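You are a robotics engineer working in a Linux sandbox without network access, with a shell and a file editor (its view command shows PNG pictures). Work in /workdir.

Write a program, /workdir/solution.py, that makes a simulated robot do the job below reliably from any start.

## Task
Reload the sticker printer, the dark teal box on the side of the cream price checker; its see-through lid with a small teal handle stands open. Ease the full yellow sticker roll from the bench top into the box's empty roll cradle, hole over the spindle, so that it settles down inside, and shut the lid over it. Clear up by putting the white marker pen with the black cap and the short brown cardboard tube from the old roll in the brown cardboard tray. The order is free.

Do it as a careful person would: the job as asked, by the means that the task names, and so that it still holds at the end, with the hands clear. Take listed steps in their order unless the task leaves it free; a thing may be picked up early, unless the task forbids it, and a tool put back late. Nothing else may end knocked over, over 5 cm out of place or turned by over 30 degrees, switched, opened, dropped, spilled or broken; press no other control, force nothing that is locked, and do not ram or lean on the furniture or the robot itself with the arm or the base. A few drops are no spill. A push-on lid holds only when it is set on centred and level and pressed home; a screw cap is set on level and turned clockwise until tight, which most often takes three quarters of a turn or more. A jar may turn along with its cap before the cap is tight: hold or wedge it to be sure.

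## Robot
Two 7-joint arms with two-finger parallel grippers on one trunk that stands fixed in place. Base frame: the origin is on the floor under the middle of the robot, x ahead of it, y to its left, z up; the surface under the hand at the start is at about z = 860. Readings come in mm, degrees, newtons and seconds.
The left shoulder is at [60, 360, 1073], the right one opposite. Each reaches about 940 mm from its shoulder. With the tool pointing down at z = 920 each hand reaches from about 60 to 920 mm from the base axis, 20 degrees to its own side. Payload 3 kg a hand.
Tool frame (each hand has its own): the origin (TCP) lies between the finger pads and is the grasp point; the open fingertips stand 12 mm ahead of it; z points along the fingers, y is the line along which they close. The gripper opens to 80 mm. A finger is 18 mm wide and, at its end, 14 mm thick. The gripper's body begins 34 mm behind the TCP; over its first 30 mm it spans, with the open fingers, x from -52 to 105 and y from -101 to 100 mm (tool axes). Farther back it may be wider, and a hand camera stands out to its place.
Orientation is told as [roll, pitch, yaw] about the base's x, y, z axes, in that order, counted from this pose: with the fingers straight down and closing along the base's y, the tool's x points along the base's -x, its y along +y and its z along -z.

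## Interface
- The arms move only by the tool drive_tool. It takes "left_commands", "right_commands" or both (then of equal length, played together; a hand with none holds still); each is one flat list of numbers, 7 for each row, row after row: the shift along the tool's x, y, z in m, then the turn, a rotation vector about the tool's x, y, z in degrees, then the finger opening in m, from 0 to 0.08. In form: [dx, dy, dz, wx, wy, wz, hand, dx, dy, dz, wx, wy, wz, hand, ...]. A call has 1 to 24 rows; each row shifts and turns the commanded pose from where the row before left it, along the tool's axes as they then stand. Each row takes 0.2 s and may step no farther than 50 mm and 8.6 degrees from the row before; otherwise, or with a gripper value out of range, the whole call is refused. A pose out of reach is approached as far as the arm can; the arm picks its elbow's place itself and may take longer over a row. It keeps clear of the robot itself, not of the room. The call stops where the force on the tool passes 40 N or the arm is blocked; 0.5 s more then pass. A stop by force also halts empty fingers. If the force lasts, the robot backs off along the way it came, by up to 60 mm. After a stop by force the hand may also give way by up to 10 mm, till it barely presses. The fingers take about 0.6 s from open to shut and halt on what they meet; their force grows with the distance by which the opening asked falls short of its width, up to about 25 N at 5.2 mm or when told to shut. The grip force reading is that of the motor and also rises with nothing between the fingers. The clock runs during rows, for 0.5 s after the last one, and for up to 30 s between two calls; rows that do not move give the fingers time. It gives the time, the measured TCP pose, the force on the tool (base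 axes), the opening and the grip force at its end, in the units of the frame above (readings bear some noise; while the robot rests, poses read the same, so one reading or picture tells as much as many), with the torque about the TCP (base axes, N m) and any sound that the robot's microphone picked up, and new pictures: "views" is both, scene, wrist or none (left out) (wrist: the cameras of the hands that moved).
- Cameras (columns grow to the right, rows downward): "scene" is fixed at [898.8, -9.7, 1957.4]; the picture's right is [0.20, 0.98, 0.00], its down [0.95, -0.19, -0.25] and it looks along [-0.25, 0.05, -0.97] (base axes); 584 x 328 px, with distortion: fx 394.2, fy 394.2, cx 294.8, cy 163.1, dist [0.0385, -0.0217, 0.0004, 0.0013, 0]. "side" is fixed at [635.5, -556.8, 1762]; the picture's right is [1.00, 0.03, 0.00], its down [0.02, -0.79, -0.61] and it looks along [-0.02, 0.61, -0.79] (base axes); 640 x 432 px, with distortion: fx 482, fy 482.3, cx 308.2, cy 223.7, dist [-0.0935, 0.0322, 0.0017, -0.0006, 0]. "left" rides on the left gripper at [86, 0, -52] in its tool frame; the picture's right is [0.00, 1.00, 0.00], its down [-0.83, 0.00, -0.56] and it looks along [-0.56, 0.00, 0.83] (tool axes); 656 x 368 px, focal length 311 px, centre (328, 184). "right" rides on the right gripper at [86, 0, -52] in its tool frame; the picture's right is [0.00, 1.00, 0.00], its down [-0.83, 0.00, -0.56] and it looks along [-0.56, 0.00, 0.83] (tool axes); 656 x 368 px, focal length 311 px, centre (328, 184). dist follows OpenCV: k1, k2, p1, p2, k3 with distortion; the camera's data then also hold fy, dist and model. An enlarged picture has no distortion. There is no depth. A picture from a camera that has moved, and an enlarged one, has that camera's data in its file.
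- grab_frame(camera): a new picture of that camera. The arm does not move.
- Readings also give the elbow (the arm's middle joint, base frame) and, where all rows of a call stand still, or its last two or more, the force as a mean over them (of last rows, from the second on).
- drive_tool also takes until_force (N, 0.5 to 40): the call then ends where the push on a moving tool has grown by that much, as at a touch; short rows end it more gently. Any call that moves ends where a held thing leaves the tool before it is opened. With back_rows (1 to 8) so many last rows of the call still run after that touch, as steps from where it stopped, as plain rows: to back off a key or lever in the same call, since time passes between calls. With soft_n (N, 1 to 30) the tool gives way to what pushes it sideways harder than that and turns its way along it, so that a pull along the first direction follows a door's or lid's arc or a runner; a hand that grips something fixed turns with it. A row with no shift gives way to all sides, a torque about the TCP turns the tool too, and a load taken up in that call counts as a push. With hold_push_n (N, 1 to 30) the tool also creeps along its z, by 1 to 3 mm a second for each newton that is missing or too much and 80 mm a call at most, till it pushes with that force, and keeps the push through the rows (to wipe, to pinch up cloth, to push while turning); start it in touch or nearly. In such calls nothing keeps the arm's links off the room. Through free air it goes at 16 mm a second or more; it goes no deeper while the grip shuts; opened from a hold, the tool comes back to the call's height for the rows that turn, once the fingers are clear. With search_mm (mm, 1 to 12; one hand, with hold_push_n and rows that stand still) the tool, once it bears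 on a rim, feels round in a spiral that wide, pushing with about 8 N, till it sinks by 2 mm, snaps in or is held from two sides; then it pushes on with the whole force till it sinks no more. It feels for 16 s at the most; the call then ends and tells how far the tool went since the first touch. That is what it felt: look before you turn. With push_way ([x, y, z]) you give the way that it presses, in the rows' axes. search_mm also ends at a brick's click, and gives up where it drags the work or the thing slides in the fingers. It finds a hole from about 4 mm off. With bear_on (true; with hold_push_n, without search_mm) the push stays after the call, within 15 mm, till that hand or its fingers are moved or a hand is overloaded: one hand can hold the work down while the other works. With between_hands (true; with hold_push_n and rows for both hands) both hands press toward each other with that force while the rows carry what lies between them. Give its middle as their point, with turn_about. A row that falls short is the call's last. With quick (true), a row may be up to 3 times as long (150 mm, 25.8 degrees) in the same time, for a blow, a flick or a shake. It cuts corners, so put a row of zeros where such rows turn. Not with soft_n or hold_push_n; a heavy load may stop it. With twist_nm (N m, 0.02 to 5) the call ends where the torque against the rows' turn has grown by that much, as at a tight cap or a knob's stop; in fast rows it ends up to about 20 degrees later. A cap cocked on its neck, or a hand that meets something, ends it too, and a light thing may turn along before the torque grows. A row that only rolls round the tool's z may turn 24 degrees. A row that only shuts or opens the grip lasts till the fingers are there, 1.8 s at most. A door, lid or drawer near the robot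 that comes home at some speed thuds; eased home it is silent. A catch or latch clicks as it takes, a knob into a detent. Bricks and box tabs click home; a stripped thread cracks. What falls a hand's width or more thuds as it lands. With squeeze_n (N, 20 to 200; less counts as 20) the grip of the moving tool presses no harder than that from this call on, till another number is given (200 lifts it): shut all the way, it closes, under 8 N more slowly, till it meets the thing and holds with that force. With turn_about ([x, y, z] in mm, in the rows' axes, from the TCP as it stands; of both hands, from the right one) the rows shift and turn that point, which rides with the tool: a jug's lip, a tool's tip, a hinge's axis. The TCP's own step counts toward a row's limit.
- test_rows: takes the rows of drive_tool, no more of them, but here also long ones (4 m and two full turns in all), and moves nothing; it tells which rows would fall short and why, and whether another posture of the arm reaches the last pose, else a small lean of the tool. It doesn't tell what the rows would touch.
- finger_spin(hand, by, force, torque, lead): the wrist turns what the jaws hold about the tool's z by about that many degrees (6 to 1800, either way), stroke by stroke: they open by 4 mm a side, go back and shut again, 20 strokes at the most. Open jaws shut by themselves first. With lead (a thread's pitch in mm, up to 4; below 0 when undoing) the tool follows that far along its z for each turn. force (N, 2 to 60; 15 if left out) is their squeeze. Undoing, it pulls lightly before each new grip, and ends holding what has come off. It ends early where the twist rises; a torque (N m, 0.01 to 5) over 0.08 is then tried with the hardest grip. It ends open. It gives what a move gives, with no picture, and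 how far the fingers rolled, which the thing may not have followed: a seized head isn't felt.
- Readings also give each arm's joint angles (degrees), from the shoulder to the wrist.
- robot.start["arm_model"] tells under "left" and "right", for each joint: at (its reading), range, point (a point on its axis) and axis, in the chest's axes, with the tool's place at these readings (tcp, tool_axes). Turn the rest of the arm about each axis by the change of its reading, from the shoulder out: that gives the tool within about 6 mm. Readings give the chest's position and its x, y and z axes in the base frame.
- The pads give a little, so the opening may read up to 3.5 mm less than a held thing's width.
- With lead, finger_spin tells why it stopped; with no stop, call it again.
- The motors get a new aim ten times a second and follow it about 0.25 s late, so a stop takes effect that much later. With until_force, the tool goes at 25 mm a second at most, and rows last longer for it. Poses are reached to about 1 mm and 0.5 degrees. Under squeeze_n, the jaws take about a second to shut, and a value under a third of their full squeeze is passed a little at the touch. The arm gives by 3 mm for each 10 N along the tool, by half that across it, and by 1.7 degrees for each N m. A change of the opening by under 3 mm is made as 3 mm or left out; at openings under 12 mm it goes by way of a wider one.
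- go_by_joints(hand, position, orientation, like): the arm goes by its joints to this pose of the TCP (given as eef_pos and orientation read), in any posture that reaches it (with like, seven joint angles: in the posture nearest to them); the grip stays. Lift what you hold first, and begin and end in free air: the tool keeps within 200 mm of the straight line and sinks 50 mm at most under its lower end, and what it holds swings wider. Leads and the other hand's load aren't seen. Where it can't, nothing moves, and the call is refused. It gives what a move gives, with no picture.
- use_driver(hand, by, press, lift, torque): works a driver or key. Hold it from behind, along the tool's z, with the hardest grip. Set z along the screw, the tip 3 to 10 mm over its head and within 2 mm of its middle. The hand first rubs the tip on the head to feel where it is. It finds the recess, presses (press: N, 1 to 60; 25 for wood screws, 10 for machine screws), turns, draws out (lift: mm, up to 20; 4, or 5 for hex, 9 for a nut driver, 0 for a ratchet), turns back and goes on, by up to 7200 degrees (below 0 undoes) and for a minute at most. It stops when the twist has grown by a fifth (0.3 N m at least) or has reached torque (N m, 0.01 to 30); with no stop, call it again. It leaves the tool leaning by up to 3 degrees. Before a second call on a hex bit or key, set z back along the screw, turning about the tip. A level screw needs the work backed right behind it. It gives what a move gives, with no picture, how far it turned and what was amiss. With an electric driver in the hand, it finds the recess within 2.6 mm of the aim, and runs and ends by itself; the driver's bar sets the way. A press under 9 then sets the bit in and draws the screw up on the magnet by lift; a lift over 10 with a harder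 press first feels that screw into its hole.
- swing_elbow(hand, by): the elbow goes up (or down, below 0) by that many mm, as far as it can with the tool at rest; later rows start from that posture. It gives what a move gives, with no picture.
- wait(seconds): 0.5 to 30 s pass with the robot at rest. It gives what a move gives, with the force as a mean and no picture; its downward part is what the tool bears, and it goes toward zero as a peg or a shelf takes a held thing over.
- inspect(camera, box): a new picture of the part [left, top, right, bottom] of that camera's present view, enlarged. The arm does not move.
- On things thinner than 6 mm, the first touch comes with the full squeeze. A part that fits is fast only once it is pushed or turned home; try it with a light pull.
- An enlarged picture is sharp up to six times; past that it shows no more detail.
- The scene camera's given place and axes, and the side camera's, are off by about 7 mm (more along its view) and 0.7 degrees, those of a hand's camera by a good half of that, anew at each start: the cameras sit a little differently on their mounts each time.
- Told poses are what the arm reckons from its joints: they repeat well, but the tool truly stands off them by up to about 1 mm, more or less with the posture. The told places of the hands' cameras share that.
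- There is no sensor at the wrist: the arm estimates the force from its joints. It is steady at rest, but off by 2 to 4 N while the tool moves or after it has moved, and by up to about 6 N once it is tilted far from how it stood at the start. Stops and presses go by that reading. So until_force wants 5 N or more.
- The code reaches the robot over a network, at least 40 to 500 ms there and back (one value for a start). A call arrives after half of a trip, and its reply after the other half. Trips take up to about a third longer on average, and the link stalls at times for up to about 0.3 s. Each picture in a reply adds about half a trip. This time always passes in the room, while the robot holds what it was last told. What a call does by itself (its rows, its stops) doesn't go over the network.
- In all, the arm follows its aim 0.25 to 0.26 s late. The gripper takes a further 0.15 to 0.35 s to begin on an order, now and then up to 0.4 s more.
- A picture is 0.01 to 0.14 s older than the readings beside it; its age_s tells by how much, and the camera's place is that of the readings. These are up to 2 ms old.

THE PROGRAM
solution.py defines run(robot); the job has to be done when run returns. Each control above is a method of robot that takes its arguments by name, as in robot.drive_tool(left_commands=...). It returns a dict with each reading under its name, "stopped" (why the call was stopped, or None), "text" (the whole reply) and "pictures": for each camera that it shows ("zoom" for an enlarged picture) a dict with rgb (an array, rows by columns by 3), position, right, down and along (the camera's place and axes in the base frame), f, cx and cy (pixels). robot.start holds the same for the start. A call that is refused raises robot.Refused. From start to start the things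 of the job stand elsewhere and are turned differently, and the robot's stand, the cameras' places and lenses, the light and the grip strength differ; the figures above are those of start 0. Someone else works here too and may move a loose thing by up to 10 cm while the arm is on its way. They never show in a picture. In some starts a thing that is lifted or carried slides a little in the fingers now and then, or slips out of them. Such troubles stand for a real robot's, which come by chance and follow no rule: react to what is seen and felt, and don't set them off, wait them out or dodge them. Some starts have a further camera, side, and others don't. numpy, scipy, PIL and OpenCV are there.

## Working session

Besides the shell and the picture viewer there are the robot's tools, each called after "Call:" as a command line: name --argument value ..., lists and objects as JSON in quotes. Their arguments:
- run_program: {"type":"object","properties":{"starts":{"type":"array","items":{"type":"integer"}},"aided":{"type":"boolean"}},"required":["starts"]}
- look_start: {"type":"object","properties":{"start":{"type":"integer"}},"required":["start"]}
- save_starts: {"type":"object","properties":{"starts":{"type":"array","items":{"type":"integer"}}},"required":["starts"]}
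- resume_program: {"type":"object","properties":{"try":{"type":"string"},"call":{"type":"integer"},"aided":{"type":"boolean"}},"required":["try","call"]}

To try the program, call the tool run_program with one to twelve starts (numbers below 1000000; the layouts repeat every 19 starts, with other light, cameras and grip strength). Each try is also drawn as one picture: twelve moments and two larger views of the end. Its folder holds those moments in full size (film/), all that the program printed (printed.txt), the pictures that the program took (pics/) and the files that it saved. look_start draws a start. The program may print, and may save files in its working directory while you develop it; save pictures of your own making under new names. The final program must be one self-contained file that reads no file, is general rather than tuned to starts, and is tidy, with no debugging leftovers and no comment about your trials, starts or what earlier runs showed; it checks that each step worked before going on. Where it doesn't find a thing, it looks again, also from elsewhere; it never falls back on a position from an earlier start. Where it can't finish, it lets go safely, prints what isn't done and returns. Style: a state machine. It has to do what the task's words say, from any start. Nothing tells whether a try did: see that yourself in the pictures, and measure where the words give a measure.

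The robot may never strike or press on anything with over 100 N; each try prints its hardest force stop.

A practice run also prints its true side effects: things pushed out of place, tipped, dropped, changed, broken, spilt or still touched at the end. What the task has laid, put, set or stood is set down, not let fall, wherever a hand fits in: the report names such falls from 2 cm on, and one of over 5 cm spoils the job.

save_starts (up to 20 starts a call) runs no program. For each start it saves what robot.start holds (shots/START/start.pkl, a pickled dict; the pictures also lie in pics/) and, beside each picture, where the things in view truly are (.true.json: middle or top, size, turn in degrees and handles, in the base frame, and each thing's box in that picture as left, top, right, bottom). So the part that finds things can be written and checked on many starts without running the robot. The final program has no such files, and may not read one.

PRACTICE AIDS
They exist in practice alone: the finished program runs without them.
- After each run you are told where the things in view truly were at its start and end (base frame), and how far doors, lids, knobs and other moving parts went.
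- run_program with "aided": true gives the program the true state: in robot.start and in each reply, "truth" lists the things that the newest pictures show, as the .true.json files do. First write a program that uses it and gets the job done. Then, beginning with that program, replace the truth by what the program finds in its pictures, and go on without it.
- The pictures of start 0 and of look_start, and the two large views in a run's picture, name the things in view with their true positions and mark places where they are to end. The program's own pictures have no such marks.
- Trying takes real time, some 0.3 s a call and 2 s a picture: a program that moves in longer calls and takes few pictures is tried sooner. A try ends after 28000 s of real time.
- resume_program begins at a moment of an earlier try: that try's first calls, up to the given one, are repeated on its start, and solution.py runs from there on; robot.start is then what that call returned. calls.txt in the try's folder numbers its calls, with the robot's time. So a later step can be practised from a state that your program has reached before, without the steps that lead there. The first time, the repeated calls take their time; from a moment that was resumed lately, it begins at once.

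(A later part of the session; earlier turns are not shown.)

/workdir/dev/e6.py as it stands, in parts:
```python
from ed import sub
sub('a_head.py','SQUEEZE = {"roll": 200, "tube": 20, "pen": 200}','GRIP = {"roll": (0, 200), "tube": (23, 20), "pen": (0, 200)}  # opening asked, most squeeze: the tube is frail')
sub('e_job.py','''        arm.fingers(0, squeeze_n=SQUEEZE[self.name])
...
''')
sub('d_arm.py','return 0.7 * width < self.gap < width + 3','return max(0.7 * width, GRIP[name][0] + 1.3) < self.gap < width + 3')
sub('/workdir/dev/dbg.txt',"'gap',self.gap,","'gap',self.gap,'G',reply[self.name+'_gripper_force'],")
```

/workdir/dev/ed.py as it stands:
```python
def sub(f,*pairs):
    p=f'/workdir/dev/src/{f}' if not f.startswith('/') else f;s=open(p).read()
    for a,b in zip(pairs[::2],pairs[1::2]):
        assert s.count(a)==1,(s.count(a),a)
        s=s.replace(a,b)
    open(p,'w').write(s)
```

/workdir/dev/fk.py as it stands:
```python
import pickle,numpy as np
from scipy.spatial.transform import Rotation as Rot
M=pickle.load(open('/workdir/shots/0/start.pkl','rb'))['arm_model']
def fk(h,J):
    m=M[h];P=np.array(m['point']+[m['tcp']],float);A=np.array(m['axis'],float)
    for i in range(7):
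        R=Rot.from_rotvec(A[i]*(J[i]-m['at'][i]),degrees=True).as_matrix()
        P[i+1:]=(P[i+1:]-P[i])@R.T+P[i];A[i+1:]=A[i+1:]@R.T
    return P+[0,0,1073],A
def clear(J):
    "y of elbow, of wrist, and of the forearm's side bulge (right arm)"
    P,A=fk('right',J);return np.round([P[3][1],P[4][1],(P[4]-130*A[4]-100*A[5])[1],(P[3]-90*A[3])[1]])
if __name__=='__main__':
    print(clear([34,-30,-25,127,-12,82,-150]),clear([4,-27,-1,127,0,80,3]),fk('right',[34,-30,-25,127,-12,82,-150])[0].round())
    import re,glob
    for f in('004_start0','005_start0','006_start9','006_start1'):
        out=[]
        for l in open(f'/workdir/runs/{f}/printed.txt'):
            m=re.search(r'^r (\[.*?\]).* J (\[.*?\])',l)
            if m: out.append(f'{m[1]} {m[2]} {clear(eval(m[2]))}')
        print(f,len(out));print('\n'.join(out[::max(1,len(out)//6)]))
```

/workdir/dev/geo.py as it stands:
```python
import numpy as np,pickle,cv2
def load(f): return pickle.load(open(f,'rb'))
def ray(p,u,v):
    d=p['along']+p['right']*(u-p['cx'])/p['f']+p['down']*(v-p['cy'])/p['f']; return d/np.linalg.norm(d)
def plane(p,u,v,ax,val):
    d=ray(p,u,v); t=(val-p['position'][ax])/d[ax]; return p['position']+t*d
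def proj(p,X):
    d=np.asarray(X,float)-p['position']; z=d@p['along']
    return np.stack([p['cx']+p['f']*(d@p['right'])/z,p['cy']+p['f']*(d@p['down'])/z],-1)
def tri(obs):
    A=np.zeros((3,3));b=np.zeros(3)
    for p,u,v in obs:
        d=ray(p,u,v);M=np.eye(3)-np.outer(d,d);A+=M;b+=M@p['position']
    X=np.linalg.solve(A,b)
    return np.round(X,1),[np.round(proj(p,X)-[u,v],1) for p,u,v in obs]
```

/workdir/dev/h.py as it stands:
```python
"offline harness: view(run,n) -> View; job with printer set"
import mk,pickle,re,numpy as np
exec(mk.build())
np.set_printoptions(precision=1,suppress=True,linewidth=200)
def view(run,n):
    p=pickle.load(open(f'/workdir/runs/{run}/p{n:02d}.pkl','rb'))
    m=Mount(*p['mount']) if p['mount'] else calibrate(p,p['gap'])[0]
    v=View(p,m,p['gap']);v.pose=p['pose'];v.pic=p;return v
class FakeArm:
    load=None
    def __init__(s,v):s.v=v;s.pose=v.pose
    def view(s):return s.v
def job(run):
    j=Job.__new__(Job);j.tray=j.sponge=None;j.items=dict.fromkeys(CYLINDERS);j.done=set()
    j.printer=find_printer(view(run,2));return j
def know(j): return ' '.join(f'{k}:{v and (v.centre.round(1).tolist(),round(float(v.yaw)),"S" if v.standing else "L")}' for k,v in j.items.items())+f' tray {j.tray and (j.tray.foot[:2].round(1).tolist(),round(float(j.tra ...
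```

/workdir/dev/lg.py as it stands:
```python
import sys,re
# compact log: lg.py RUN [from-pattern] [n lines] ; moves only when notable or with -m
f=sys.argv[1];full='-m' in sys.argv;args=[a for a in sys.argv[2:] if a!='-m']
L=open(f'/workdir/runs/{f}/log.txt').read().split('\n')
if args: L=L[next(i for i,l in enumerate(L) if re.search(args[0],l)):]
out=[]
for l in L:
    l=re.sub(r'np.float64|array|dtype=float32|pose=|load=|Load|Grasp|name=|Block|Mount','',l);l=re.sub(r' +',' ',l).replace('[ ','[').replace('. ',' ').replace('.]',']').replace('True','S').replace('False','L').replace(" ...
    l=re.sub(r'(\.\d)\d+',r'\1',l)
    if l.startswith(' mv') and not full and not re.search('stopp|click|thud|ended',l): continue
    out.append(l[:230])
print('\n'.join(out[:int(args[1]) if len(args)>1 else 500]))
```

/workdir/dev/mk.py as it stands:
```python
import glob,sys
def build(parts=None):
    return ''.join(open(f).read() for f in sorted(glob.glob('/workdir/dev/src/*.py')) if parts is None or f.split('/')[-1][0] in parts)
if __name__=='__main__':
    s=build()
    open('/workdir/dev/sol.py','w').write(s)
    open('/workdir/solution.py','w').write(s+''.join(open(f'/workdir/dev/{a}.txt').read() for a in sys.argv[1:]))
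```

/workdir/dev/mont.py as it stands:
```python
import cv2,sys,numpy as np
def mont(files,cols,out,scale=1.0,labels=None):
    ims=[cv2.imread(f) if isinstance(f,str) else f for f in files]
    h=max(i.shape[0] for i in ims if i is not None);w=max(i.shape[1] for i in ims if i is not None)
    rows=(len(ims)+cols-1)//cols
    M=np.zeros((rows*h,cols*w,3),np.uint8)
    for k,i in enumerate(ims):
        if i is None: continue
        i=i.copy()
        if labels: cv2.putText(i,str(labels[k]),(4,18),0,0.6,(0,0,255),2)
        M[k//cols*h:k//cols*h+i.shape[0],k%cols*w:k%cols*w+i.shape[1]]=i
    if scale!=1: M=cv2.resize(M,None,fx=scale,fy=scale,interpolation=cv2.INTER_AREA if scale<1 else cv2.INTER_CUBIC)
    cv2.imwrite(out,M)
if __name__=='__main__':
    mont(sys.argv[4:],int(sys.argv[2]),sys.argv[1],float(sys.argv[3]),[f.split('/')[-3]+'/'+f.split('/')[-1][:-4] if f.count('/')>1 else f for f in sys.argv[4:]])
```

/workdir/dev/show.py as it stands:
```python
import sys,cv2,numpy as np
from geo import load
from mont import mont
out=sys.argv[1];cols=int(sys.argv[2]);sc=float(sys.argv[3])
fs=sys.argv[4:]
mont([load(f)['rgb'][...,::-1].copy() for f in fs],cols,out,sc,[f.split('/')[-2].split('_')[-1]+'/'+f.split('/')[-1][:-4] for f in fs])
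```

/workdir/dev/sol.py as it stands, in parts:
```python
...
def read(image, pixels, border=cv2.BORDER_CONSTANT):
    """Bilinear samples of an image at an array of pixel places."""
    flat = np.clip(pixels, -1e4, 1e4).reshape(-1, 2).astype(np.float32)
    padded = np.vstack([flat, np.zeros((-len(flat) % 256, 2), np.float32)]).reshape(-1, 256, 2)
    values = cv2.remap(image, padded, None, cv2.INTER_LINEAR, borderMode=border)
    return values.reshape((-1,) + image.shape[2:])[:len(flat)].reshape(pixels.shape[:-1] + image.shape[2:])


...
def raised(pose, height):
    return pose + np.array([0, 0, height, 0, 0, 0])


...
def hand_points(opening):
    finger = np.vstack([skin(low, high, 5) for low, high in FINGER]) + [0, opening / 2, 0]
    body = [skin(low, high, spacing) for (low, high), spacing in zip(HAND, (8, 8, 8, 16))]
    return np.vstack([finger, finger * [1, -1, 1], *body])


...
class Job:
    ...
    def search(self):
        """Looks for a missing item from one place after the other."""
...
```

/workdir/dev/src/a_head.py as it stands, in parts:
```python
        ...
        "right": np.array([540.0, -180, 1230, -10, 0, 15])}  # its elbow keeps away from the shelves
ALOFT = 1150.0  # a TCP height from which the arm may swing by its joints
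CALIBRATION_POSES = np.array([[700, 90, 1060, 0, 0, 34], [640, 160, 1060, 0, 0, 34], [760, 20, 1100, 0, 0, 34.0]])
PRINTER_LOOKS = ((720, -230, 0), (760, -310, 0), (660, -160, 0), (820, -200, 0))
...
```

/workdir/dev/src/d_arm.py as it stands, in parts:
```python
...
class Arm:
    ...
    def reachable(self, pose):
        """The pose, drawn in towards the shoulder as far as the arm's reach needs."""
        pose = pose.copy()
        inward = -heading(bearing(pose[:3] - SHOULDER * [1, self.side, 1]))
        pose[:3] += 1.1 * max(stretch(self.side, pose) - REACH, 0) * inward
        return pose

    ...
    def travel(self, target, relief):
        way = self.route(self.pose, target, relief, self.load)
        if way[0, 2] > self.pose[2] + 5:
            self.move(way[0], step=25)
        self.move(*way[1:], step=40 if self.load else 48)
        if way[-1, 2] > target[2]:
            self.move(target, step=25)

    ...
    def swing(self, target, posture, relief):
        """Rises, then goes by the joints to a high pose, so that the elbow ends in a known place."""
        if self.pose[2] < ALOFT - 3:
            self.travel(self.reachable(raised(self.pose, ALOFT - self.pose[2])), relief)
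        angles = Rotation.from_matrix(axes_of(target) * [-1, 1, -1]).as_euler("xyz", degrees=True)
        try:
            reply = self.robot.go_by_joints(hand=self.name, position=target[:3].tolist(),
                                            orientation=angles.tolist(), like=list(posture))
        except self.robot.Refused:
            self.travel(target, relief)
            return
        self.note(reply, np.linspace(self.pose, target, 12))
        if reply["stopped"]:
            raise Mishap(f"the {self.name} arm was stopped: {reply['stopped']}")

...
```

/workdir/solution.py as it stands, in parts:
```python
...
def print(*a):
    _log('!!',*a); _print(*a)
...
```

```bash
cd /workdir/dev; cat > t14.py <<'E'
from h import *
import glob
from fk import fk,M
from scipy.spatial.transform import Rotation as Rot
def tool(J):
    m=M['right'];R=np.eye(3);A=np.array(m['axis'],float)
    for i in range(7):
        Ri=Rot.from_rotvec(A[i]*(J[i]-m['at'][i]),degrees=True).as_matrix();A[i+1:]=A[i+1:]@Ri.T;R=Ri@R
    return R@np.array(m['tool_axes']).T
H=hand_points(80)
for d in sorted(glob.glob('/workdir/runs/0[01][019]_*')):
    L=open(d+'/log.txt').read().split('\n')
    i=next(k for k,l in enumerate(L) if l.startswith('STATE check_cradle'))
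    J=np.array(eval(re.search(r'J (\[.*?\])',L[i+1])[1]),float)
    R=np.array(eval(re.search(r'J (\[.*?\])',[l for l in L if 'mv r' in l and '1230' in l][2])[1]),float)
    E=[];Z=[];Y=[]
    for t in np.linspace(0,1,21):
        q=J+(R-J)*t;P,_=fk('right',q);E.append(P[3][1]);W=P[-1]+H@tool(q).T;Z.append(W[:,2].min());low=W[W[:,2]<1085];Y.append(low[:,1].min() if len(low) else 0)
    print(d[-11:],J.astype(int),'E',int(min(E)),'z',int(Z[0]),int(min(Z)),'ylow',int(Y[0]),int(min(Y)))
E
python3 t14.py
```

```text
/009_start1 [ 80  18 -66 119 -39  29 -98] E -364 z 1055 1047 ylow -272 -279
009_start10 [  89   27  -81  124  -18   20 -114] E -362 z 1058 1007 ylow -318 -335
009_start12 [107  14 -90 128 -43  30 -94] E -365 z 1055 1027 ylow -270 -285
/009_start2 [ 70   1 -50 126 -60  40 -83] E -366 z 1057 1057 ylow -273 -273
/009_start3 [ 107   22  -92  129  -30   26 -101] E -363 z 1058 1001 ylow -275 -297
/009_start9 [ 104   29  -99  137   -8   14 -126] E -362 z 1059 961 ylow -379 -389
010_start11 [ 107   25  -92  129  -25   25 -104] E -364 z 1060 993 ylow -271 -294
010_start14 [107  20 -91 128 -33  28 -99] E -363 z 1060 1011 ylow -269 -294
010_start16 [ 109   20  -98  132  -34   23 -102] E -365 z 1058 1001 ylow -316 -332
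010_start17 [106  13 -89 127 -45  32 -92] E -365 z 1059 1033 ylow -272 -281
010_start18 [105   9 -87 127 -50  34 -88] E -367 z 1055 1043 ylow -274 -277
/010_start3 [ 107   25  -92  130  -25   25 -105] E -363 z 1053 986 ylow -280 -298
011_start23 [ 87   2 -67 126 -59  39 -84] E -368 z 1056 1056 ylow -271 -271
011_start24 [106  17 -90 128 -39  29 -95] E -364 z 1056 1019 ylow -273 -294
011_start25 [ 87   1 -67 126 -59  39 -84] E -371 z 1059 1059 ylow -271 -271
011_start26 [ 75   2 -55 125 -59  40 -84] E -365 z 1060 1060 ylow -259 -262
011_start27 [103   6 -84 126 -55  36 -86] E -370 z 1061 1056 ylow -255 -264
011_start32 [ 88   2 -68 126 -59  40 -84] E -370 z 1055 1055 ylow -273 -273
011_start34 [ 85   2 -65 126 -58  39 -84] E -369 z 1055 1055 ylow -269 -269
011_start35 [ 108   20  -98  132  -34   22 -103] E -365 z 1060 1003 ylow -324 -338
```

```bash
cd /workdir/dev; cat > e7.py <<'E'
from ed import sub
sub('a_head.py','''ALOFT = 1150.0  # a TCP height from which the arm may swing by its joints
''','''ALOFT = 1165.0  # a TCP height at which the arm may swing by its joints
STAGING = {"left": np.array([660.0, 270, ALOFT]), "right": np.array([680.0, -20, ALOFT])}
''')
sub('d_arm.py','''        """Rises, then goes by the joints to a high pose, so that the elbow ends in a known place."""
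        if self.pose[2] < ALOFT - 3:
            self.travel(self.reachable(raised(self.pose, ALOFT - self.pose[2])), relief)
''','''        """Rises over the open bench, then goes by the joints, so that the elbow ends in a known place."""
        if self.pose[2] < ALOFT - 15:
            self.travel(self.reachable(np.append(STAGING[self.name], self.pose[3:])), relief)
''')
E
python3 e7.py; python3 mk.py dbg
```

```text
(no output)
```

Call:
run_program --starts '[32,27,38,39,47,48]'

```text
start 32: the program ran to its end; ended at 191 s after 95 calls; force stops 0; side effects: none; picture: runs/014_start32/film.png
truly, at the start (base frame, mm): sticker roll middle [742.0, 131.0, 882.0], turned 160.0 degrees; sticker roll bay top [668.0, -224.0, 905.0], turned -180.0 degrees; sticker roll lid middle [667.0, -288.0, 1013.0], turned to 105.0 degrees (shut 0.0, open 105.0); marker pen middle [822.0, 289.0, 869.0], turned -27.0 degrees; cardboard delivery tray middle [900.0, 150.0, 887.0], turned -180.0 degrees; empty roll core middle [556.0, 128.0, 882.0], turned 96.0 degrees; green tea price tag middle [650.0, -542.0, 1105.0], turned -180.0 degrees; green tea bottle middle [555.0, -612.0, 1203.0], turned 165.0 degrees; green tea bottle middle [619.0, -609.0, 1203.0], turned -172.0 degrees; green tea bottle middle [491.0, -606.0, 1203.0], turned -166.0 degrees; bottle cap middle [555.0, -612.0, 1272.0], turned 165.0 degrees; print button middle [737.0, -217.0, 1011.0], slid to -0.0 (shut 0.0, open 3.0); bottle cap middle [619.0, -609.0, 1272.0], turned -172.0 degrees; bottle cap middle [491.0, -606.0, 1272.0], turned -166.0 degrees; green tea bottle middle [683.0, -606.0, 1203.0], turned 148.0 degrees; bottle cap middle [683.0, -606.0, 1272.0], turned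 148.0 degrees
truly, at the end (base frame, mm): sticker roll middle [666.0, -223.0, 927.0], turned 97.0 degrees; sticker roll bay top [668.0, -224.0, 905.0], turned -180.0 degrees; sticker roll lid middle [667.0, -217.0, 959.0], turned to 0.0 degrees (shut 0.0, open 105.0); marker pen middle [889.0, 174.0, 873.0], turned 1.0 degrees; cardboard delivery tray middle [900.0, 150.0, 887.0], turned -180.0 degrees; empty roll core middle [877.0, 127.0, 886.0], turned 86.0 degrees; print button middle [737.0, -217.0, 1011.0], slid to -0.0 (shut 0.0, open 3.0); power button middle [793.0, -217.0, 1011.0], slid to -0.0 (shut 0.0, open 3.0); battery pack middle [605.0, -220.0, 897.0], turned -180.0 degrees; green tea price tag middle [650.0, -542.0, 1105.0], turned -180.0 degrees; sponge middle [610.0, 10.0, 876.0]; green tea bottle middle [491.0, -606.0, 1203.0], turned -166.0 degrees; bottle cap middle [491.0, -606.0, 1272.0], turned -166.0 degrees; green tea bottle middle [555.0, -612.0, 1203.0], turned 165.0 degrees; bottle cap middle [555.0, -612.0, 1272.0], turned 165.0 degrees; green tea bottle middle [619.0, -609.0, 1203.0], turned -172.0 degrees
truly, parts that move: sticker roll lid turns from 0 (shut) to 105 (open) degrees: 105 at the start, 0 to 105 on the way, 0 at the end; print button slides from 0 (shut) to 3 (open) mm: -0 at the start, -0 to -0 on the way, -0 at the end; power button slides from 0 (shut) to 3 (open) mm: -0 at the start, -0 to -0 on the way, -0 at the end; kitchen scale tare button slides from 0 (shut) to 2 (open) mm: -0 at the start, -0 to -0 on the way, -0 at the end; spares drawer slides from 0 (shut) to 330 (open) mm: 0 at the start, 0 to 0 on the way, 0 at the end; stationery drawer slides from 0 (shut) to 330 (open) mm: 0 at the start, 0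 to 0 on the way, 0 at the end
The job is done.

start 27: the program ran to its end; ended at 174 s after 95 calls; force stops 0; side effects: none; picture: runs/014_start27/film.png
truly, at the start (base frame, mm): sticker roll middle [725.0, 86.0, 882.0], turned -43.0 degrees; sticker roll bay top [668.0, -224.0, 905.0], turned -180.0 degrees; sticker roll lid middle [667.0, -288.0, 1013.0], turned to 105.0 degrees (shut 0.0, open 105.0); marker pen middle [780.0, 241.0, 869.0], turned -97.0 degrees; cardboard delivery tray middle [946.0, 168.0, 887.0], turned -172.0 degrees; empty roll core middle [590.0, 120.0, 882.0], turned 89.0 degrees; bottle cap middle [491.0, -606.0, 1272.0], turned -166.0 degrees; green tea bottle middle [491.0, -606.0, 1203.0], turned -166.0 degrees; bottle cap middle [555.0, -612.0, 1272.0], turned 165.0 degrees; green tea price tag middle [650.0, -542.0, 1105.0], turned -180.0 degrees; green tea bottle middle [555.0, -612.0, 1203.0], turned 165.0 degrees; bottle cap middle [619.0, -609.0, 1272.0], turned -172.0 degrees; green tea bottle middle [619.0, -609.0, 1203.0], turned -172.0 degrees; print button middle [737.0, -217.0, 1011.0], slid to -0.0 (shut 0.0, open 3.0); green tea bottle middle [521.0, -608.0, 1425.0], turned -171.0 degrees; green tea price tag middle [260.0, -543.0, 1331.0], turned -180.0 degrees
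truly, at the end (base frame, mm): sticker roll middle [668.0, -223.0, 927.0], turned -106.0 degrees; sticker roll bay top [668.0, -224.0, 905.0], turned -180.0 degrees; sticker roll lid middle [667.0, -217.0, 959.0], turned to 0.0 degrees (shut 0.0, open 105.0); marker pen middle [937.0, 186.0, 873.0], turned 0.0 degrees; cardboard delivery tray middle [946.0, 168.0, 887.0], turned -172.0 degrees; empty roll core middle [875.0, 146.0, 886.0], turned 104.0 degrees; print button middle [737.0, -217.0, 1011.0], slid to -0.0 (shut 0.0, open 3.0); power button middle [793.0, -217.0, 1011.0], slid to -0.0 (shut 0.0, open 3.0); battery pack middle [605.0, -220.0, 897.0], turned -180.0 degrees; green tea price tag middle [650.0, -542.0, 1105.0], turned -180.0 degrees; sponge middle [610.0, 10.0, 876.0]; green tea bottle middle [491.0, -606.0, 1203.0], turned -166.0 degrees; bottle cap middle [491.0, -606.0, 1272.0], turned -166.0 degrees; green tea bottle middle [555.0, -612.0, 1203.0], turned 165.0 degrees; bottle cap middle [555.0, -612.0, 1272.0], turned 165.0 degrees; green tea bottle middle [619.0, -609.0, 1203.0], turned -172.0 degrees
truly, parts that move: sticker roll lid turns from 0 (shut) to 105 (open) degrees: 105 at the start, 0 to 105 on the way, 0 at the end; print button slides from 0 (shut) to 3 (open) mm: -0 at the start, -0 to -0 on the way, -0 at the end; power button slides from 0 (shut) to 3 (open) mm: -0 at the start, -0 to -0 on the way, -0 at the end; kitchen scale tare button slides from 0 (shut) to 2 (open) mm: -0 at the start, -0 to -0 on the way, -0 at the end; spares drawer slides from 0 (shut) to 330 (open) mm: 0 at the start, 0 to 0 on the way, 0 at the end; stationery drawer slides from 0 (shut) to 330 (open) mm: 0 at the start, 0 to 0 on the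 way, 0 at the end
The job is done.

start 38: the program ran to its end; ended at 174 s after 103 calls; force stops 0; side effects: none; picture: runs/014_start38/film.png
truly, at the start (base frame, mm): sticker roll middle [741.0, 93.0, 882.0], turned 124.0 degrees; sticker roll bay top [668.0, -224.0, 905.0], turned -180.0 degrees; sticker roll lid middle [667.0, -288.0, 1013.0], turned to 105.0 degrees (shut 0.0, open 105.0); marker pen middle [874.0, 314.0, 869.0], turned -33.0 degrees; cardboard delivery tray middle [900.0, 150.0, 887.0], turned -180.0 degrees; empty roll core middle [677.0, 281.0, 882.0], turned -95.0 degrees; print button middle [737.0, -217.0, 1011.0], slid to -0.0 (shut 0.0, open 3.0); power button middle [793.0, -217.0, 1011.0], slid to -0.0 (shut 0.0, open 3.0); battery pack middle [605.0, -220.0, 897.0], turned -180.0 degrees; green tea price tag middle [650.0, -542.0, 1105.0], turned -180.0 degrees; green tea bottle middle [619.0, -609.0, 1203.0], turned -172.0 degrees; green tea bottle middle [683.0, -606.0, 1203.0], turned 148.0 degrees; sponge middle [610.0, 10.0, 876.0]; bottle cap middle [683.0, -606.0, 1272.0], turned 148.0 degrees; green tea bottle middle [747.0, -612.0, 1203.0], turned 170.0 degrees; green tea bottle middle [491.0, -606.0, 1203.0], turned -166.0 degrees
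truly, at the end (base frame, mm): sticker roll middle [668.0, -225.0, 927.0], turned 61.0 degrees; sticker roll bay top [668.0, -224.0, 905.0], turned -180.0 degrees; sticker roll lid middle [667.0, -217.0, 959.0], turned to -0.0 degrees (shut 0.0, open 105.0); marker pen middle [901.0, 176.0, 873.0], turned 1.0 degrees; cardboard delivery tray middle [900.0, 150.0, 887.0], turned -180.0 degrees; empty roll core middle [876.0, 126.0, 886.0], turned -111.0 degrees; print button middle [737.0, -217.0, 1011.0], slid to -0.0 (shut 0.0, open 3.0); power button middle [793.0, -217.0, 1011.0], slid to -0.0 (shut 0.0, open 3.0); battery pack middle [605.0, -220.0, 897.0], turned -180.0 degrees; green tea price tag middle [650.0, -542.0, 1105.0], turned -180.0 degrees; sponge middle [610.0, 10.0, 876.0]; green tea bottle middle [491.0, -606.0, 1203.0], turned -166.0 degrees; green tea bottle middle [619.0, -609.0, 1203.0], turned -172.0 degrees
truly, parts that move: sticker roll lid turns from 0 (shut) to 105 (open) degrees: 105 at the start, -0 to 105 on the way, -0 at the end; print button slides from 0 (shut) to 3 (open) mm: -0 at the start, -0 to -0 on the way, -0 at the end; power button slides from 0 (shut) to 3 (open) mm: -0 at the start, -0 to -0 on the way, -0 at the end; kitchen scale tare button slides from 0 (shut) to 2 (open) mm: -0 at the start, -0 to -0 on the way, -0 at the end; spares drawer slides from 0 (shut) to 330 (open) mm: 0 at the start, 0 to 0 on the way, 0 at the end; stationery drawer slides from 0 (shut) to 330 (open) mm: 0 at the start, 0 to 0 on the way, 0 at the end
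approach: the roll is no longer where it was
The job is done.

start 39: the program ran to its end; ended at 773 s after 584 calls; force stops 0; side effects: none; picture: runs/014_start39/film.png
truly, at the start (base frame, mm): sticker roll middle [755.0, 167.0, 882.0], turned 139.0 degrees; sticker roll bay top [718.0, -224.0, 905.0], turned -180.0 degrees; sticker roll lid middle [717.0, -288.0, 1013.0], turned to 105.0 degrees (shut 0.0, open 105.0); marker pen middle [830.0, 292.0, 869.0], turned 9.0 degrees; cardboard delivery tray middle [950.0, 150.0, 887.0], turned -180.0 degrees; empty roll core middle [811.0, 95.0, 882.0], turned -51.0 degrees; green tea price tag middle [310.0, -543.0, 1331.0], turned -180.0 degrees; green tea bottle middle [541.0, -606.0, 1203.0], turned -166.0 degrees; green tea price tag middle [330.0, -542.0, 1105.0], turned -180.0 degrees; bottle cap middle [380.0, -607.0, 1272.0], turned -164.0 degrees; green tea bottle middle [380.0, -607.0, 1203.0], turned -164.0 degrees; green tea bottle middle [605.0, -612.0, 1203.0], turned 165.0 degrees; green tea price tag middle [700.0, -542.0, 1105.0], turned -180.0 degrees; bottle cap middle [669.0, -609.0, 1272.0], turned -172.0 degrees; green tea bottle middle [669.0, -609.0, 1203.0], turned -172.0 degrees; green tea bottle middle [380.0, -605.0, 1425.0], turned 167.0 degrees
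truly, at the end (base frame, mm): sticker roll middle [755.0, 167.0, 882.0], turned 139.0 degrees; sticker roll bay top [718.0, -224.0, 905.0], turned -180.0 degrees; sticker roll lid middle [717.0, -288.0, 1013.0], turned to 105.0 degrees (shut 0.0, open 105.0); marker pen middle [930.0, 175.0, 873.0], turned 1.0 degrees; cardboard delivery tray middle [950.0, 150.0, 887.0], turned 180.0 degrees; empty roll core middle [811.0, 95.0, 882.0], turned -51.0 degrees; print button middle [787.0, -217.0, 1011.0], slid to -0.0 (shut 0.0, open 3.0); battery pack middle [655.0, -220.0, 897.0], turned -180.0 degrees; power button middle [843.0, -217.0, 1011.0], slid to -0.0 (shut 0.0, open 3.0); green tea price tag middle [700.0, -542.0, 1105.0], turned -180.0 degrees; sponge middle [660.0, 10.0, 876.0]; green tea bottle middle [541.0, -606.0, 1203.0], turned -166.0 degrees; green tea price tag middle [330.0, -542.0, 1105.0], turned -180.0 degrees; green tea bottle middle [605.0, -612.0, 1203.0], turned 165.0 degrees; green tea price tag middle [310.0, -543.0, 1331.0], turned -180.0 degrees
truly, parts that move: sticker roll lid turns from 0 (shut) to 105 (open) degrees: 105 at the start, 105 to 105 on the way, 105 at the end; print button slides from 0 (shut) to 3 (open) mm: -0 at the start, -0 to -0 on the way, -0 at the end; power button slides from 0 (shut) to 3 (open) mm: -0 at the start, -0 to -0 on the way, -0 at the end; kitchen scale tare button slides from 0 (shut) to 2 (open) mm: -0 at the start, -0 to -0 on the way, -0 at the end; spares drawer slides from 0 (shut) to 330 (open) mm: 0 at the start, 0 to 0 on the way, 0 at the end; stationery drawer slides from 0 (shut) to 330 (open) mm: 0 at the start, 0 to 0 on the way, 0 at the end
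Not done: the roll isn't in the cradle; the lid isn't shut; the tube isn't in the tray

start 47: the program ran to its end; ended at 182 s after 96 calls; force stops 0; side effects: none; picture: runs/014_start47/film.png
truly, at the start (base frame, mm): sticker roll middle [719.0, -9.0, 882.0], turned -88.0 degrees; sticker roll bay top [668.0, -324.0, 905.0], turned -180.0 degrees; sticker roll lid middle [667.0, -388.0, 1013.0], turned to 105.0 degrees (shut 0.0, open 105.0); marker pen middle [786.0, 171.0, 869.0], turned 7.0 degrees; cardboard delivery tray middle [900.0, 50.0, 887.0], turned -180.0 degrees; empty roll core middle [747.0, 221.0, 882.0], turned 10.0 degrees; print button middle [737.0, -317.0, 1011.0], slid to -0.0 (shut 0.0, open 3.0); power button middle [793.0, -317.0, 1011.0], slid to -0.0 (shut 0.0, open 3.0); green tea price tag middle [650.0, -642.0, 1105.0], turned -180.0 degrees; battery pack middle [605.0, -320.0, 897.0], turned -180.0 degrees; bottle cap middle [619.0, -709.0, 1272.0], turned -172.0 degrees; green tea bottle middle [619.0, -709.0, 1203.0], turned -172.0 degrees; bottle cap middle [683.0, -706.0, 1272.0], turned 148.0 degrees; green tea bottle middle [555.0, -712.0, 1203.0], turned 165.0 degrees; green tea bottle middle [683.0, -706.0, 1203.0], turned 148.0 degrees; green tea bottle middle [491.0, -706.0, 1203.0], turned -166.0 degrees
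truly, at the end (base frame, mm): sticker roll middle [667.0, -324.0, 927.0], turned -150.0 degrees; sticker roll bay top [668.0, -324.0, 905.0], turned -180.0 degrees; sticker roll lid middle [667.0, -317.0, 959.0], turned to -0.0 degrees (shut 0.0, open 105.0); marker pen middle [889.0, 73.0, 873.0], turned 1.0 degrees; cardboard delivery tray middle [900.0, 50.0, 887.0], turned -180.0 degrees; empty roll core middle [877.0, 27.0, 886.0], turned -12.0 degrees; print button middle [737.0, -317.0, 1011.0], slid to -0.0 (shut 0.0, open 3.0); power button middle [793.0, -317.0, 1011.0], slid to -0.0 (shut 0.0, open 3.0); battery pack middle [605.0, -320.0, 897.0], turned -180.0 degrees; sponge middle [610.0, -90.0, 876.0]
truly, parts that move: sticker roll lid turns from 0 (shut) to 105 (open) degrees: 105 at the start, -0 to 105 on the way, -0 at the end; print button slides from 0 (shut) to 3 (open) mm: -0 at the start, -0 to -0 on the way, -0 at the end; power button slides from 0 (shut) to 3 (open) mm: -0 at the start, -0 to -0 on the way, -0 at the end; spares drawer slides from 0 (shut) to 330 (open) mm: 0 at the start, 0 to 0 on the way, 0 at the end; kitchen scale tare button slides from 0 (shut) to 2 (open) mm: -0 at the start, -0 to -0 on the way, -0 at the end; stationery drawer slides from 0 (shut) to 330 (open) mm: 0 at the start, 0 to 0 on the way, 0 at the end
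The job is done.

start 48: the program ran to its end; ended at 331 s after 193 calls; force stops 5, the hardest at 54 N; side effects: none; picture: runs/014_start48/film.png
truly, at the start (base frame, mm): sticker roll middle [768.0, 16.0, 882.0], turned -151.0 degrees; sticker roll bay top [717.0, -274.0, 905.0], turned 180.0 degrees; sticker roll lid middle [717.0, -338.0, 1013.0], turned to 105.0 degrees (shut 0.0, open 105.0); marker pen middle [961.0, 272.0, 869.0], turned 160.0 degrees; cardboard delivery tray middle [950.0, 100.0, 887.0], turned 180.0 degrees; empty roll core middle [652.0, 218.0, 882.0], turned 54.0 degrees; green tea price tag middle [330.0, -592.0, 1105.0], turned 180.0 degrees; bottle cap middle [380.0, -657.0, 1272.0], turned -164.0 degrees; bottle cap middle [541.0, -656.0, 1272.0], turned -166.0 degrees; green tea bottle middle [380.0, -657.0, 1203.0], turned -164.0 degrees; green tea bottle middle [541.0, -656.0, 1203.0], turned -166.0 degrees; print button middle [787.0, -267.0, 1011.0], slid to -0.0 (shut 0.0, open 3.0); bottle cap middle [605.0, -662.0, 1272.0], turned 165.0 degrees; battery pack middle [654.0, -270.0, 897.0], turned 180.0 degrees; green tea bottle middle [605.0, -662.0, 1203.0], turned 165.0 degrees; sponge middle [660.0, -40.0, 876.0]
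truly, at the end (base frame, mm): sticker roll middle [718.0, -274.0, 927.0], turned 146.0 degrees; sticker roll bay top [717.0, -274.0, 905.0], turned 180.0 degrees; sticker roll lid middle [717.0, -338.0, 1013.0], turned to 105.0 degrees (shut 0.0, open 105.0); marker pen middle [938.0, 126.0, 873.0], turned -179.0 degrees; cardboard delivery tray middle [951.0, 100.0, 887.0], turned 180.0 degrees; empty roll core middle [879.0, 88.0, 886.0], turned 64.0 degrees; print button middle [787.0, -267.0, 1011.0], slid to -0.0 (shut 0.0, open 3.0); battery pack middle [654.0, -270.0, 897.0], turned 180.0 degrees; power button middle [843.0, -267.0, 1011.0], slid to -0.0 (shut 0.0, open 3.0); sponge middle [660.0, -40.0, 876.0]
truly, parts that move: sticker roll lid turns from 0 (shut) to 105 (open) degrees: 105 at the start, 104.6 to 105 on the way, 105 at the end; print button slides from 0 (shut) to 3 (open) mm: -0 at the start, -0 to -0 on the way, -0 at the end; power button slides from 0 (shut) to 3 (open) mm: -0 at the start, -0 to -0 on the way, -0 at the end; spares drawer slides from 0 (shut) to 330 (open) mm: 0 at the start, 0 to 0 on the way, 0 at the end; kitchen scale tare button slides from 0 (shut) to 2 (open) mm: -0 at the start, -0 to -0 on the way, -0 at the end; stationery drawer slides from 0 (shut) to 330 (open) mm: 0 at the start, 0 to 0 on the way, 0 at the end
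check_tray: the tube isn't to be seen in the tray
check_tray: the tube isn't to be seen in the tray
check_cradle: the roll isn't down in the cradle
aim: the right arm was stopped: stopped in row 4 (right hand): the force on the tool passed its limit at 41 N (the readings are from after the stop); the commanded pose is now the measured one
check_tray: the tube isn't to be seen in the tray
aim: the right arm was stopped: stopped in row 4 (right hand): the force on the tool passed its limit at 48 N (the readings are from after the stop); the commanded pose is now the measured one
plan: no hand can get at the roll
plan: no hand can get at the roll
aim: the right arm was stopped: stopped in row 4 (right hand): the force on the tool passed its limit at 47 N (the readings are from after the stop); the commanded pose is now the measured one
aim: the right arm was stopped: stopped in row 4 (right hand): the force on the tool passed its limit at 40 N (the readings are from after the stop); the commanded pose is now the measured one
aim: the right arm was stopped: stopped in row 4 (right hand): the force on the tool passed its limit at 54 N (the readings are from after the stop); the commanded pose is now the measured one
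Not done: the roll isn't in the cradle; the lid isn't shut
```

```bash
cd /workdir/dev; python3 lg.py 014_start39 | grep -E "cal|know" | head -4 | cut -c1-170; python3 lg.py 014_start48 | grep -E "cal |STATE check|pic|rolltop|STATE aim" | head -48 | cut -c1-70 | paste -sd' ' | sed -e 's/\[[^]]*\]//g; s/STATE //g'; grep cal ../runs/014_start48/log.txt; python3 show.py /tmp/m.png 2 1.0 ../runs/014_start39/p0{4,5}.pkl ../runs/014_start48/p0{2,5}.pkl
```

```text
 cal ((shift=([5.3, -3.9, -2.1]), twist=(-0.2), grey=([106., 101., 90], )), 0.5)
 cal ((shift=([4.1, -3.9, 1.2]), twist=(0.1), grey=([103., 98., 89], )), 0.5)
 know {roll: ([754.3, 168.2, 882.0], 0, S), tube: ([810.3, 95.4, 882.0], 0, S), pen: ([829.5, 296.4, 869.0], 368, L)} tray (([949.4, 151.4]), 0.0) sp None
 know {roll: ([755.2, 167.9, 882.0], 0, S), tube: ([811.8, 95.6, 882.0], 0, S), pen: ([830.7, 295.6, 869.0], 368, L)} tray (([949.4, 151.4]), 0.0) sp [660.1 10 ]
 pic 1 r   cal ((shift=(), twist=(0.2), grey=(,  pic 2 r   pic 3 l   cal ((shift=(), twist=(0.3), grey=(  pic 4 l   pic 5 l  aim pen  pic 6 l   pic 7 l   pic 8 l  check_tray pen  pic 9 l  aim tube  pic 10 l   pic 11 l   pic 12 l  check_tray tube  pic 13 l   pic 14 l   pic 15 l   pic 16 l   pic 17 l   pic 18 r   pic 19 l  check_tray tube  pic 20 l  aim roll  pic 21 r   pic 22 r   pic 23 r   rolltop  check_cradle roll  pic 24 r   rolltop None  pic 25 l   pic 26 l   pic 27 l  aim roll  pic 28 l   pic 29 l   pic 30 l   pic 31 l   pic 32 r   pic 33 l  check_tray tube  pic 34 l   pic 35 l 
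  cal (Mount(shift=array([-3.2,  0.9,  0.8]), twist=np.float64(0.2374999999999999), grey=array([129., 123., 117.], dtype=float32)), 0.5281460285186768)
  cal (Mount(shift=array([ 0.2, -3.4, -5.5]), twist=np.float64(0.35), grey=array([131., 126., 120.], dtype=float32)), 0.5146713852882385)
```

View /tmp/m.png

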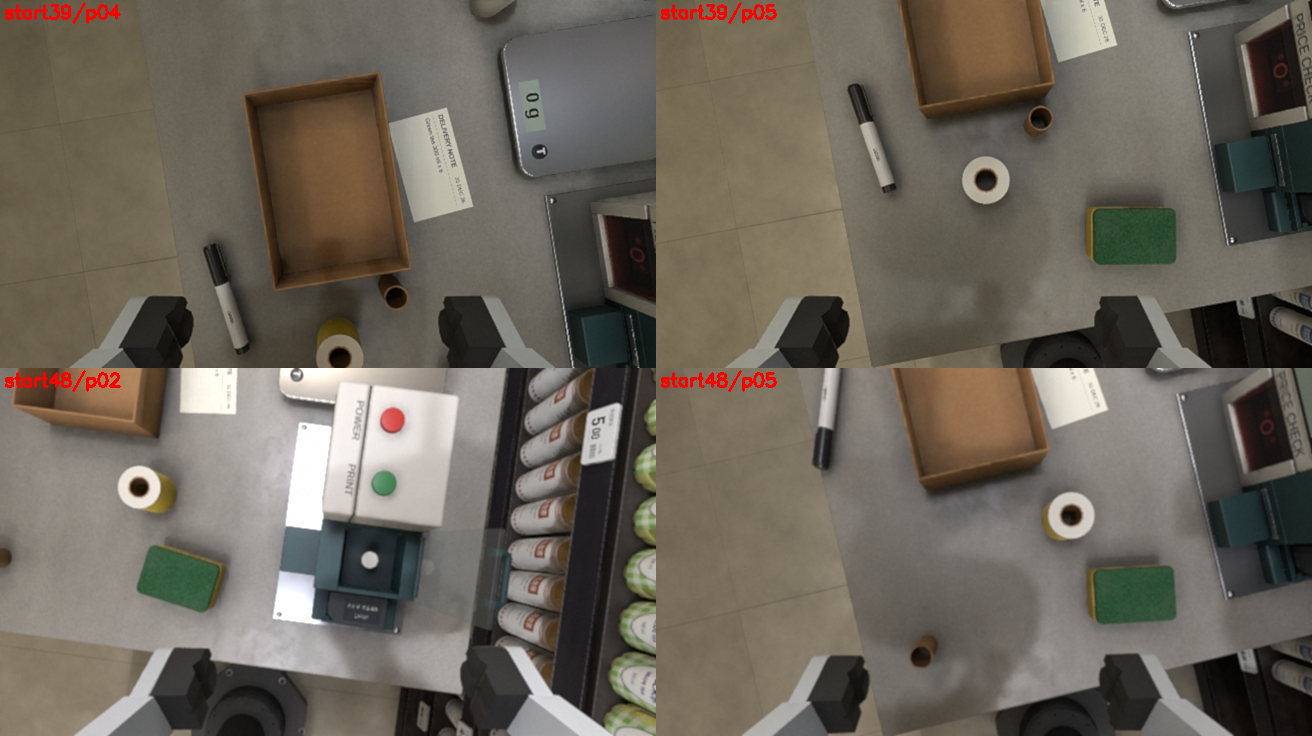

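```bash
cd /workdir/dev; python3 lg.py 014_start39 "STATE aim tube" 30 | sed -e 's/pen: ([^)]*)//; s/ sp .*//' | cut -c1-150; python3 show.py /tmp/m.png 3 0.7 ../runs/014_start39/p{10,11,12}.pkl ../runs/014_start48/p{12,13,24}.pkl
```

```text
STATE aim tube
 pic 10 l [770.9 105.7 1019.2 -13.8 0 33.8]
 know {roll: ([754.8, 168.6, 882.0], 0, S), tube: None, } tray (([950.2, 151.6]), -0.4)
STATE search tube
 pic 11 l [707.2 183 1109.5 -10.9 0 34.1]
 know {roll: ([755.2, 167.8, 882.0], 0, S), tube: ([811.5, 95.5, 882.0], 0, S), } tray (([950.2, 151.6]), -0.4)
STATE aim tube
 pic 12 l [771.8 104.4 1018.6 -14 0 33.6]
 know {roll: ([755.1, 168.4, 882.0], 0, S), tube: None, } tray (([950.2, 151.6]), -0.4)
STATE search tube
 pic 13 l [707.9 183.1 1107.9 -10.8 -0.1 33.6]
 know {roll: ([755.4, 167.9, 882.0], 0, S), tube: ([811.8, 95.7, 882.0], 0, S), } tray (([950.2, 151.6]), -0.4)
STATE aim tube
 pic 14 l [771.9 104.3 1018.5 -13.7 -0.1 33.5]
 know {roll: ([754.9, 168.3, 882.0], 0, S), tube: None, } tray (([950.2, 151.6]), -0.4)
STATE search tube
 pic 15 l [707.5 182.8 1107.9 -10.8 -0.3 33.8]
 know {roll: ([755.2, 167.7, 882.0], 0, S), tube: ([811.5, 95.5, 882.0], 0, S), } tray (([950.2, 151.6]), -0.4)
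STATE aim tube
 pic 16 l [771.6 104.5 1018.1 -13.8 0.2 33.7]
 know {roll: ([755.1, 168.5, 882.0], 0, S), tube: None, } tray (([950.2, 151.6]), -0.4)
STATE search tube
 pic 17 l [707.2 183.1 1109.2 -10.4 -0.2 34.1]
 know {roll: ([755.1, 168.0, 882.0], 0, S), tube: ([811.7, 95.7, 882.0], 0, S), } tray (([950.2, 151.6]), -0.4)
STATE aim tube
 pic 18 l [771.4 104.9 1018.4 -13.4 0.1 34 ]
 know {roll: ([754.8, 168.5, 882.0], 0, S), tube: None, } tray (([950.2, 151.6]), -0.4)
STATE search tube
 pic 19 l [707.4 183.3 1109.5 -10.4 -0.1 34 ]
 know {roll: ([755.2, 168.1, 882.0], 0, S), tube: ([811.6, 95.8, 882.0], 0, S), } tray (([950.2, 151.6]), -0.4)
```

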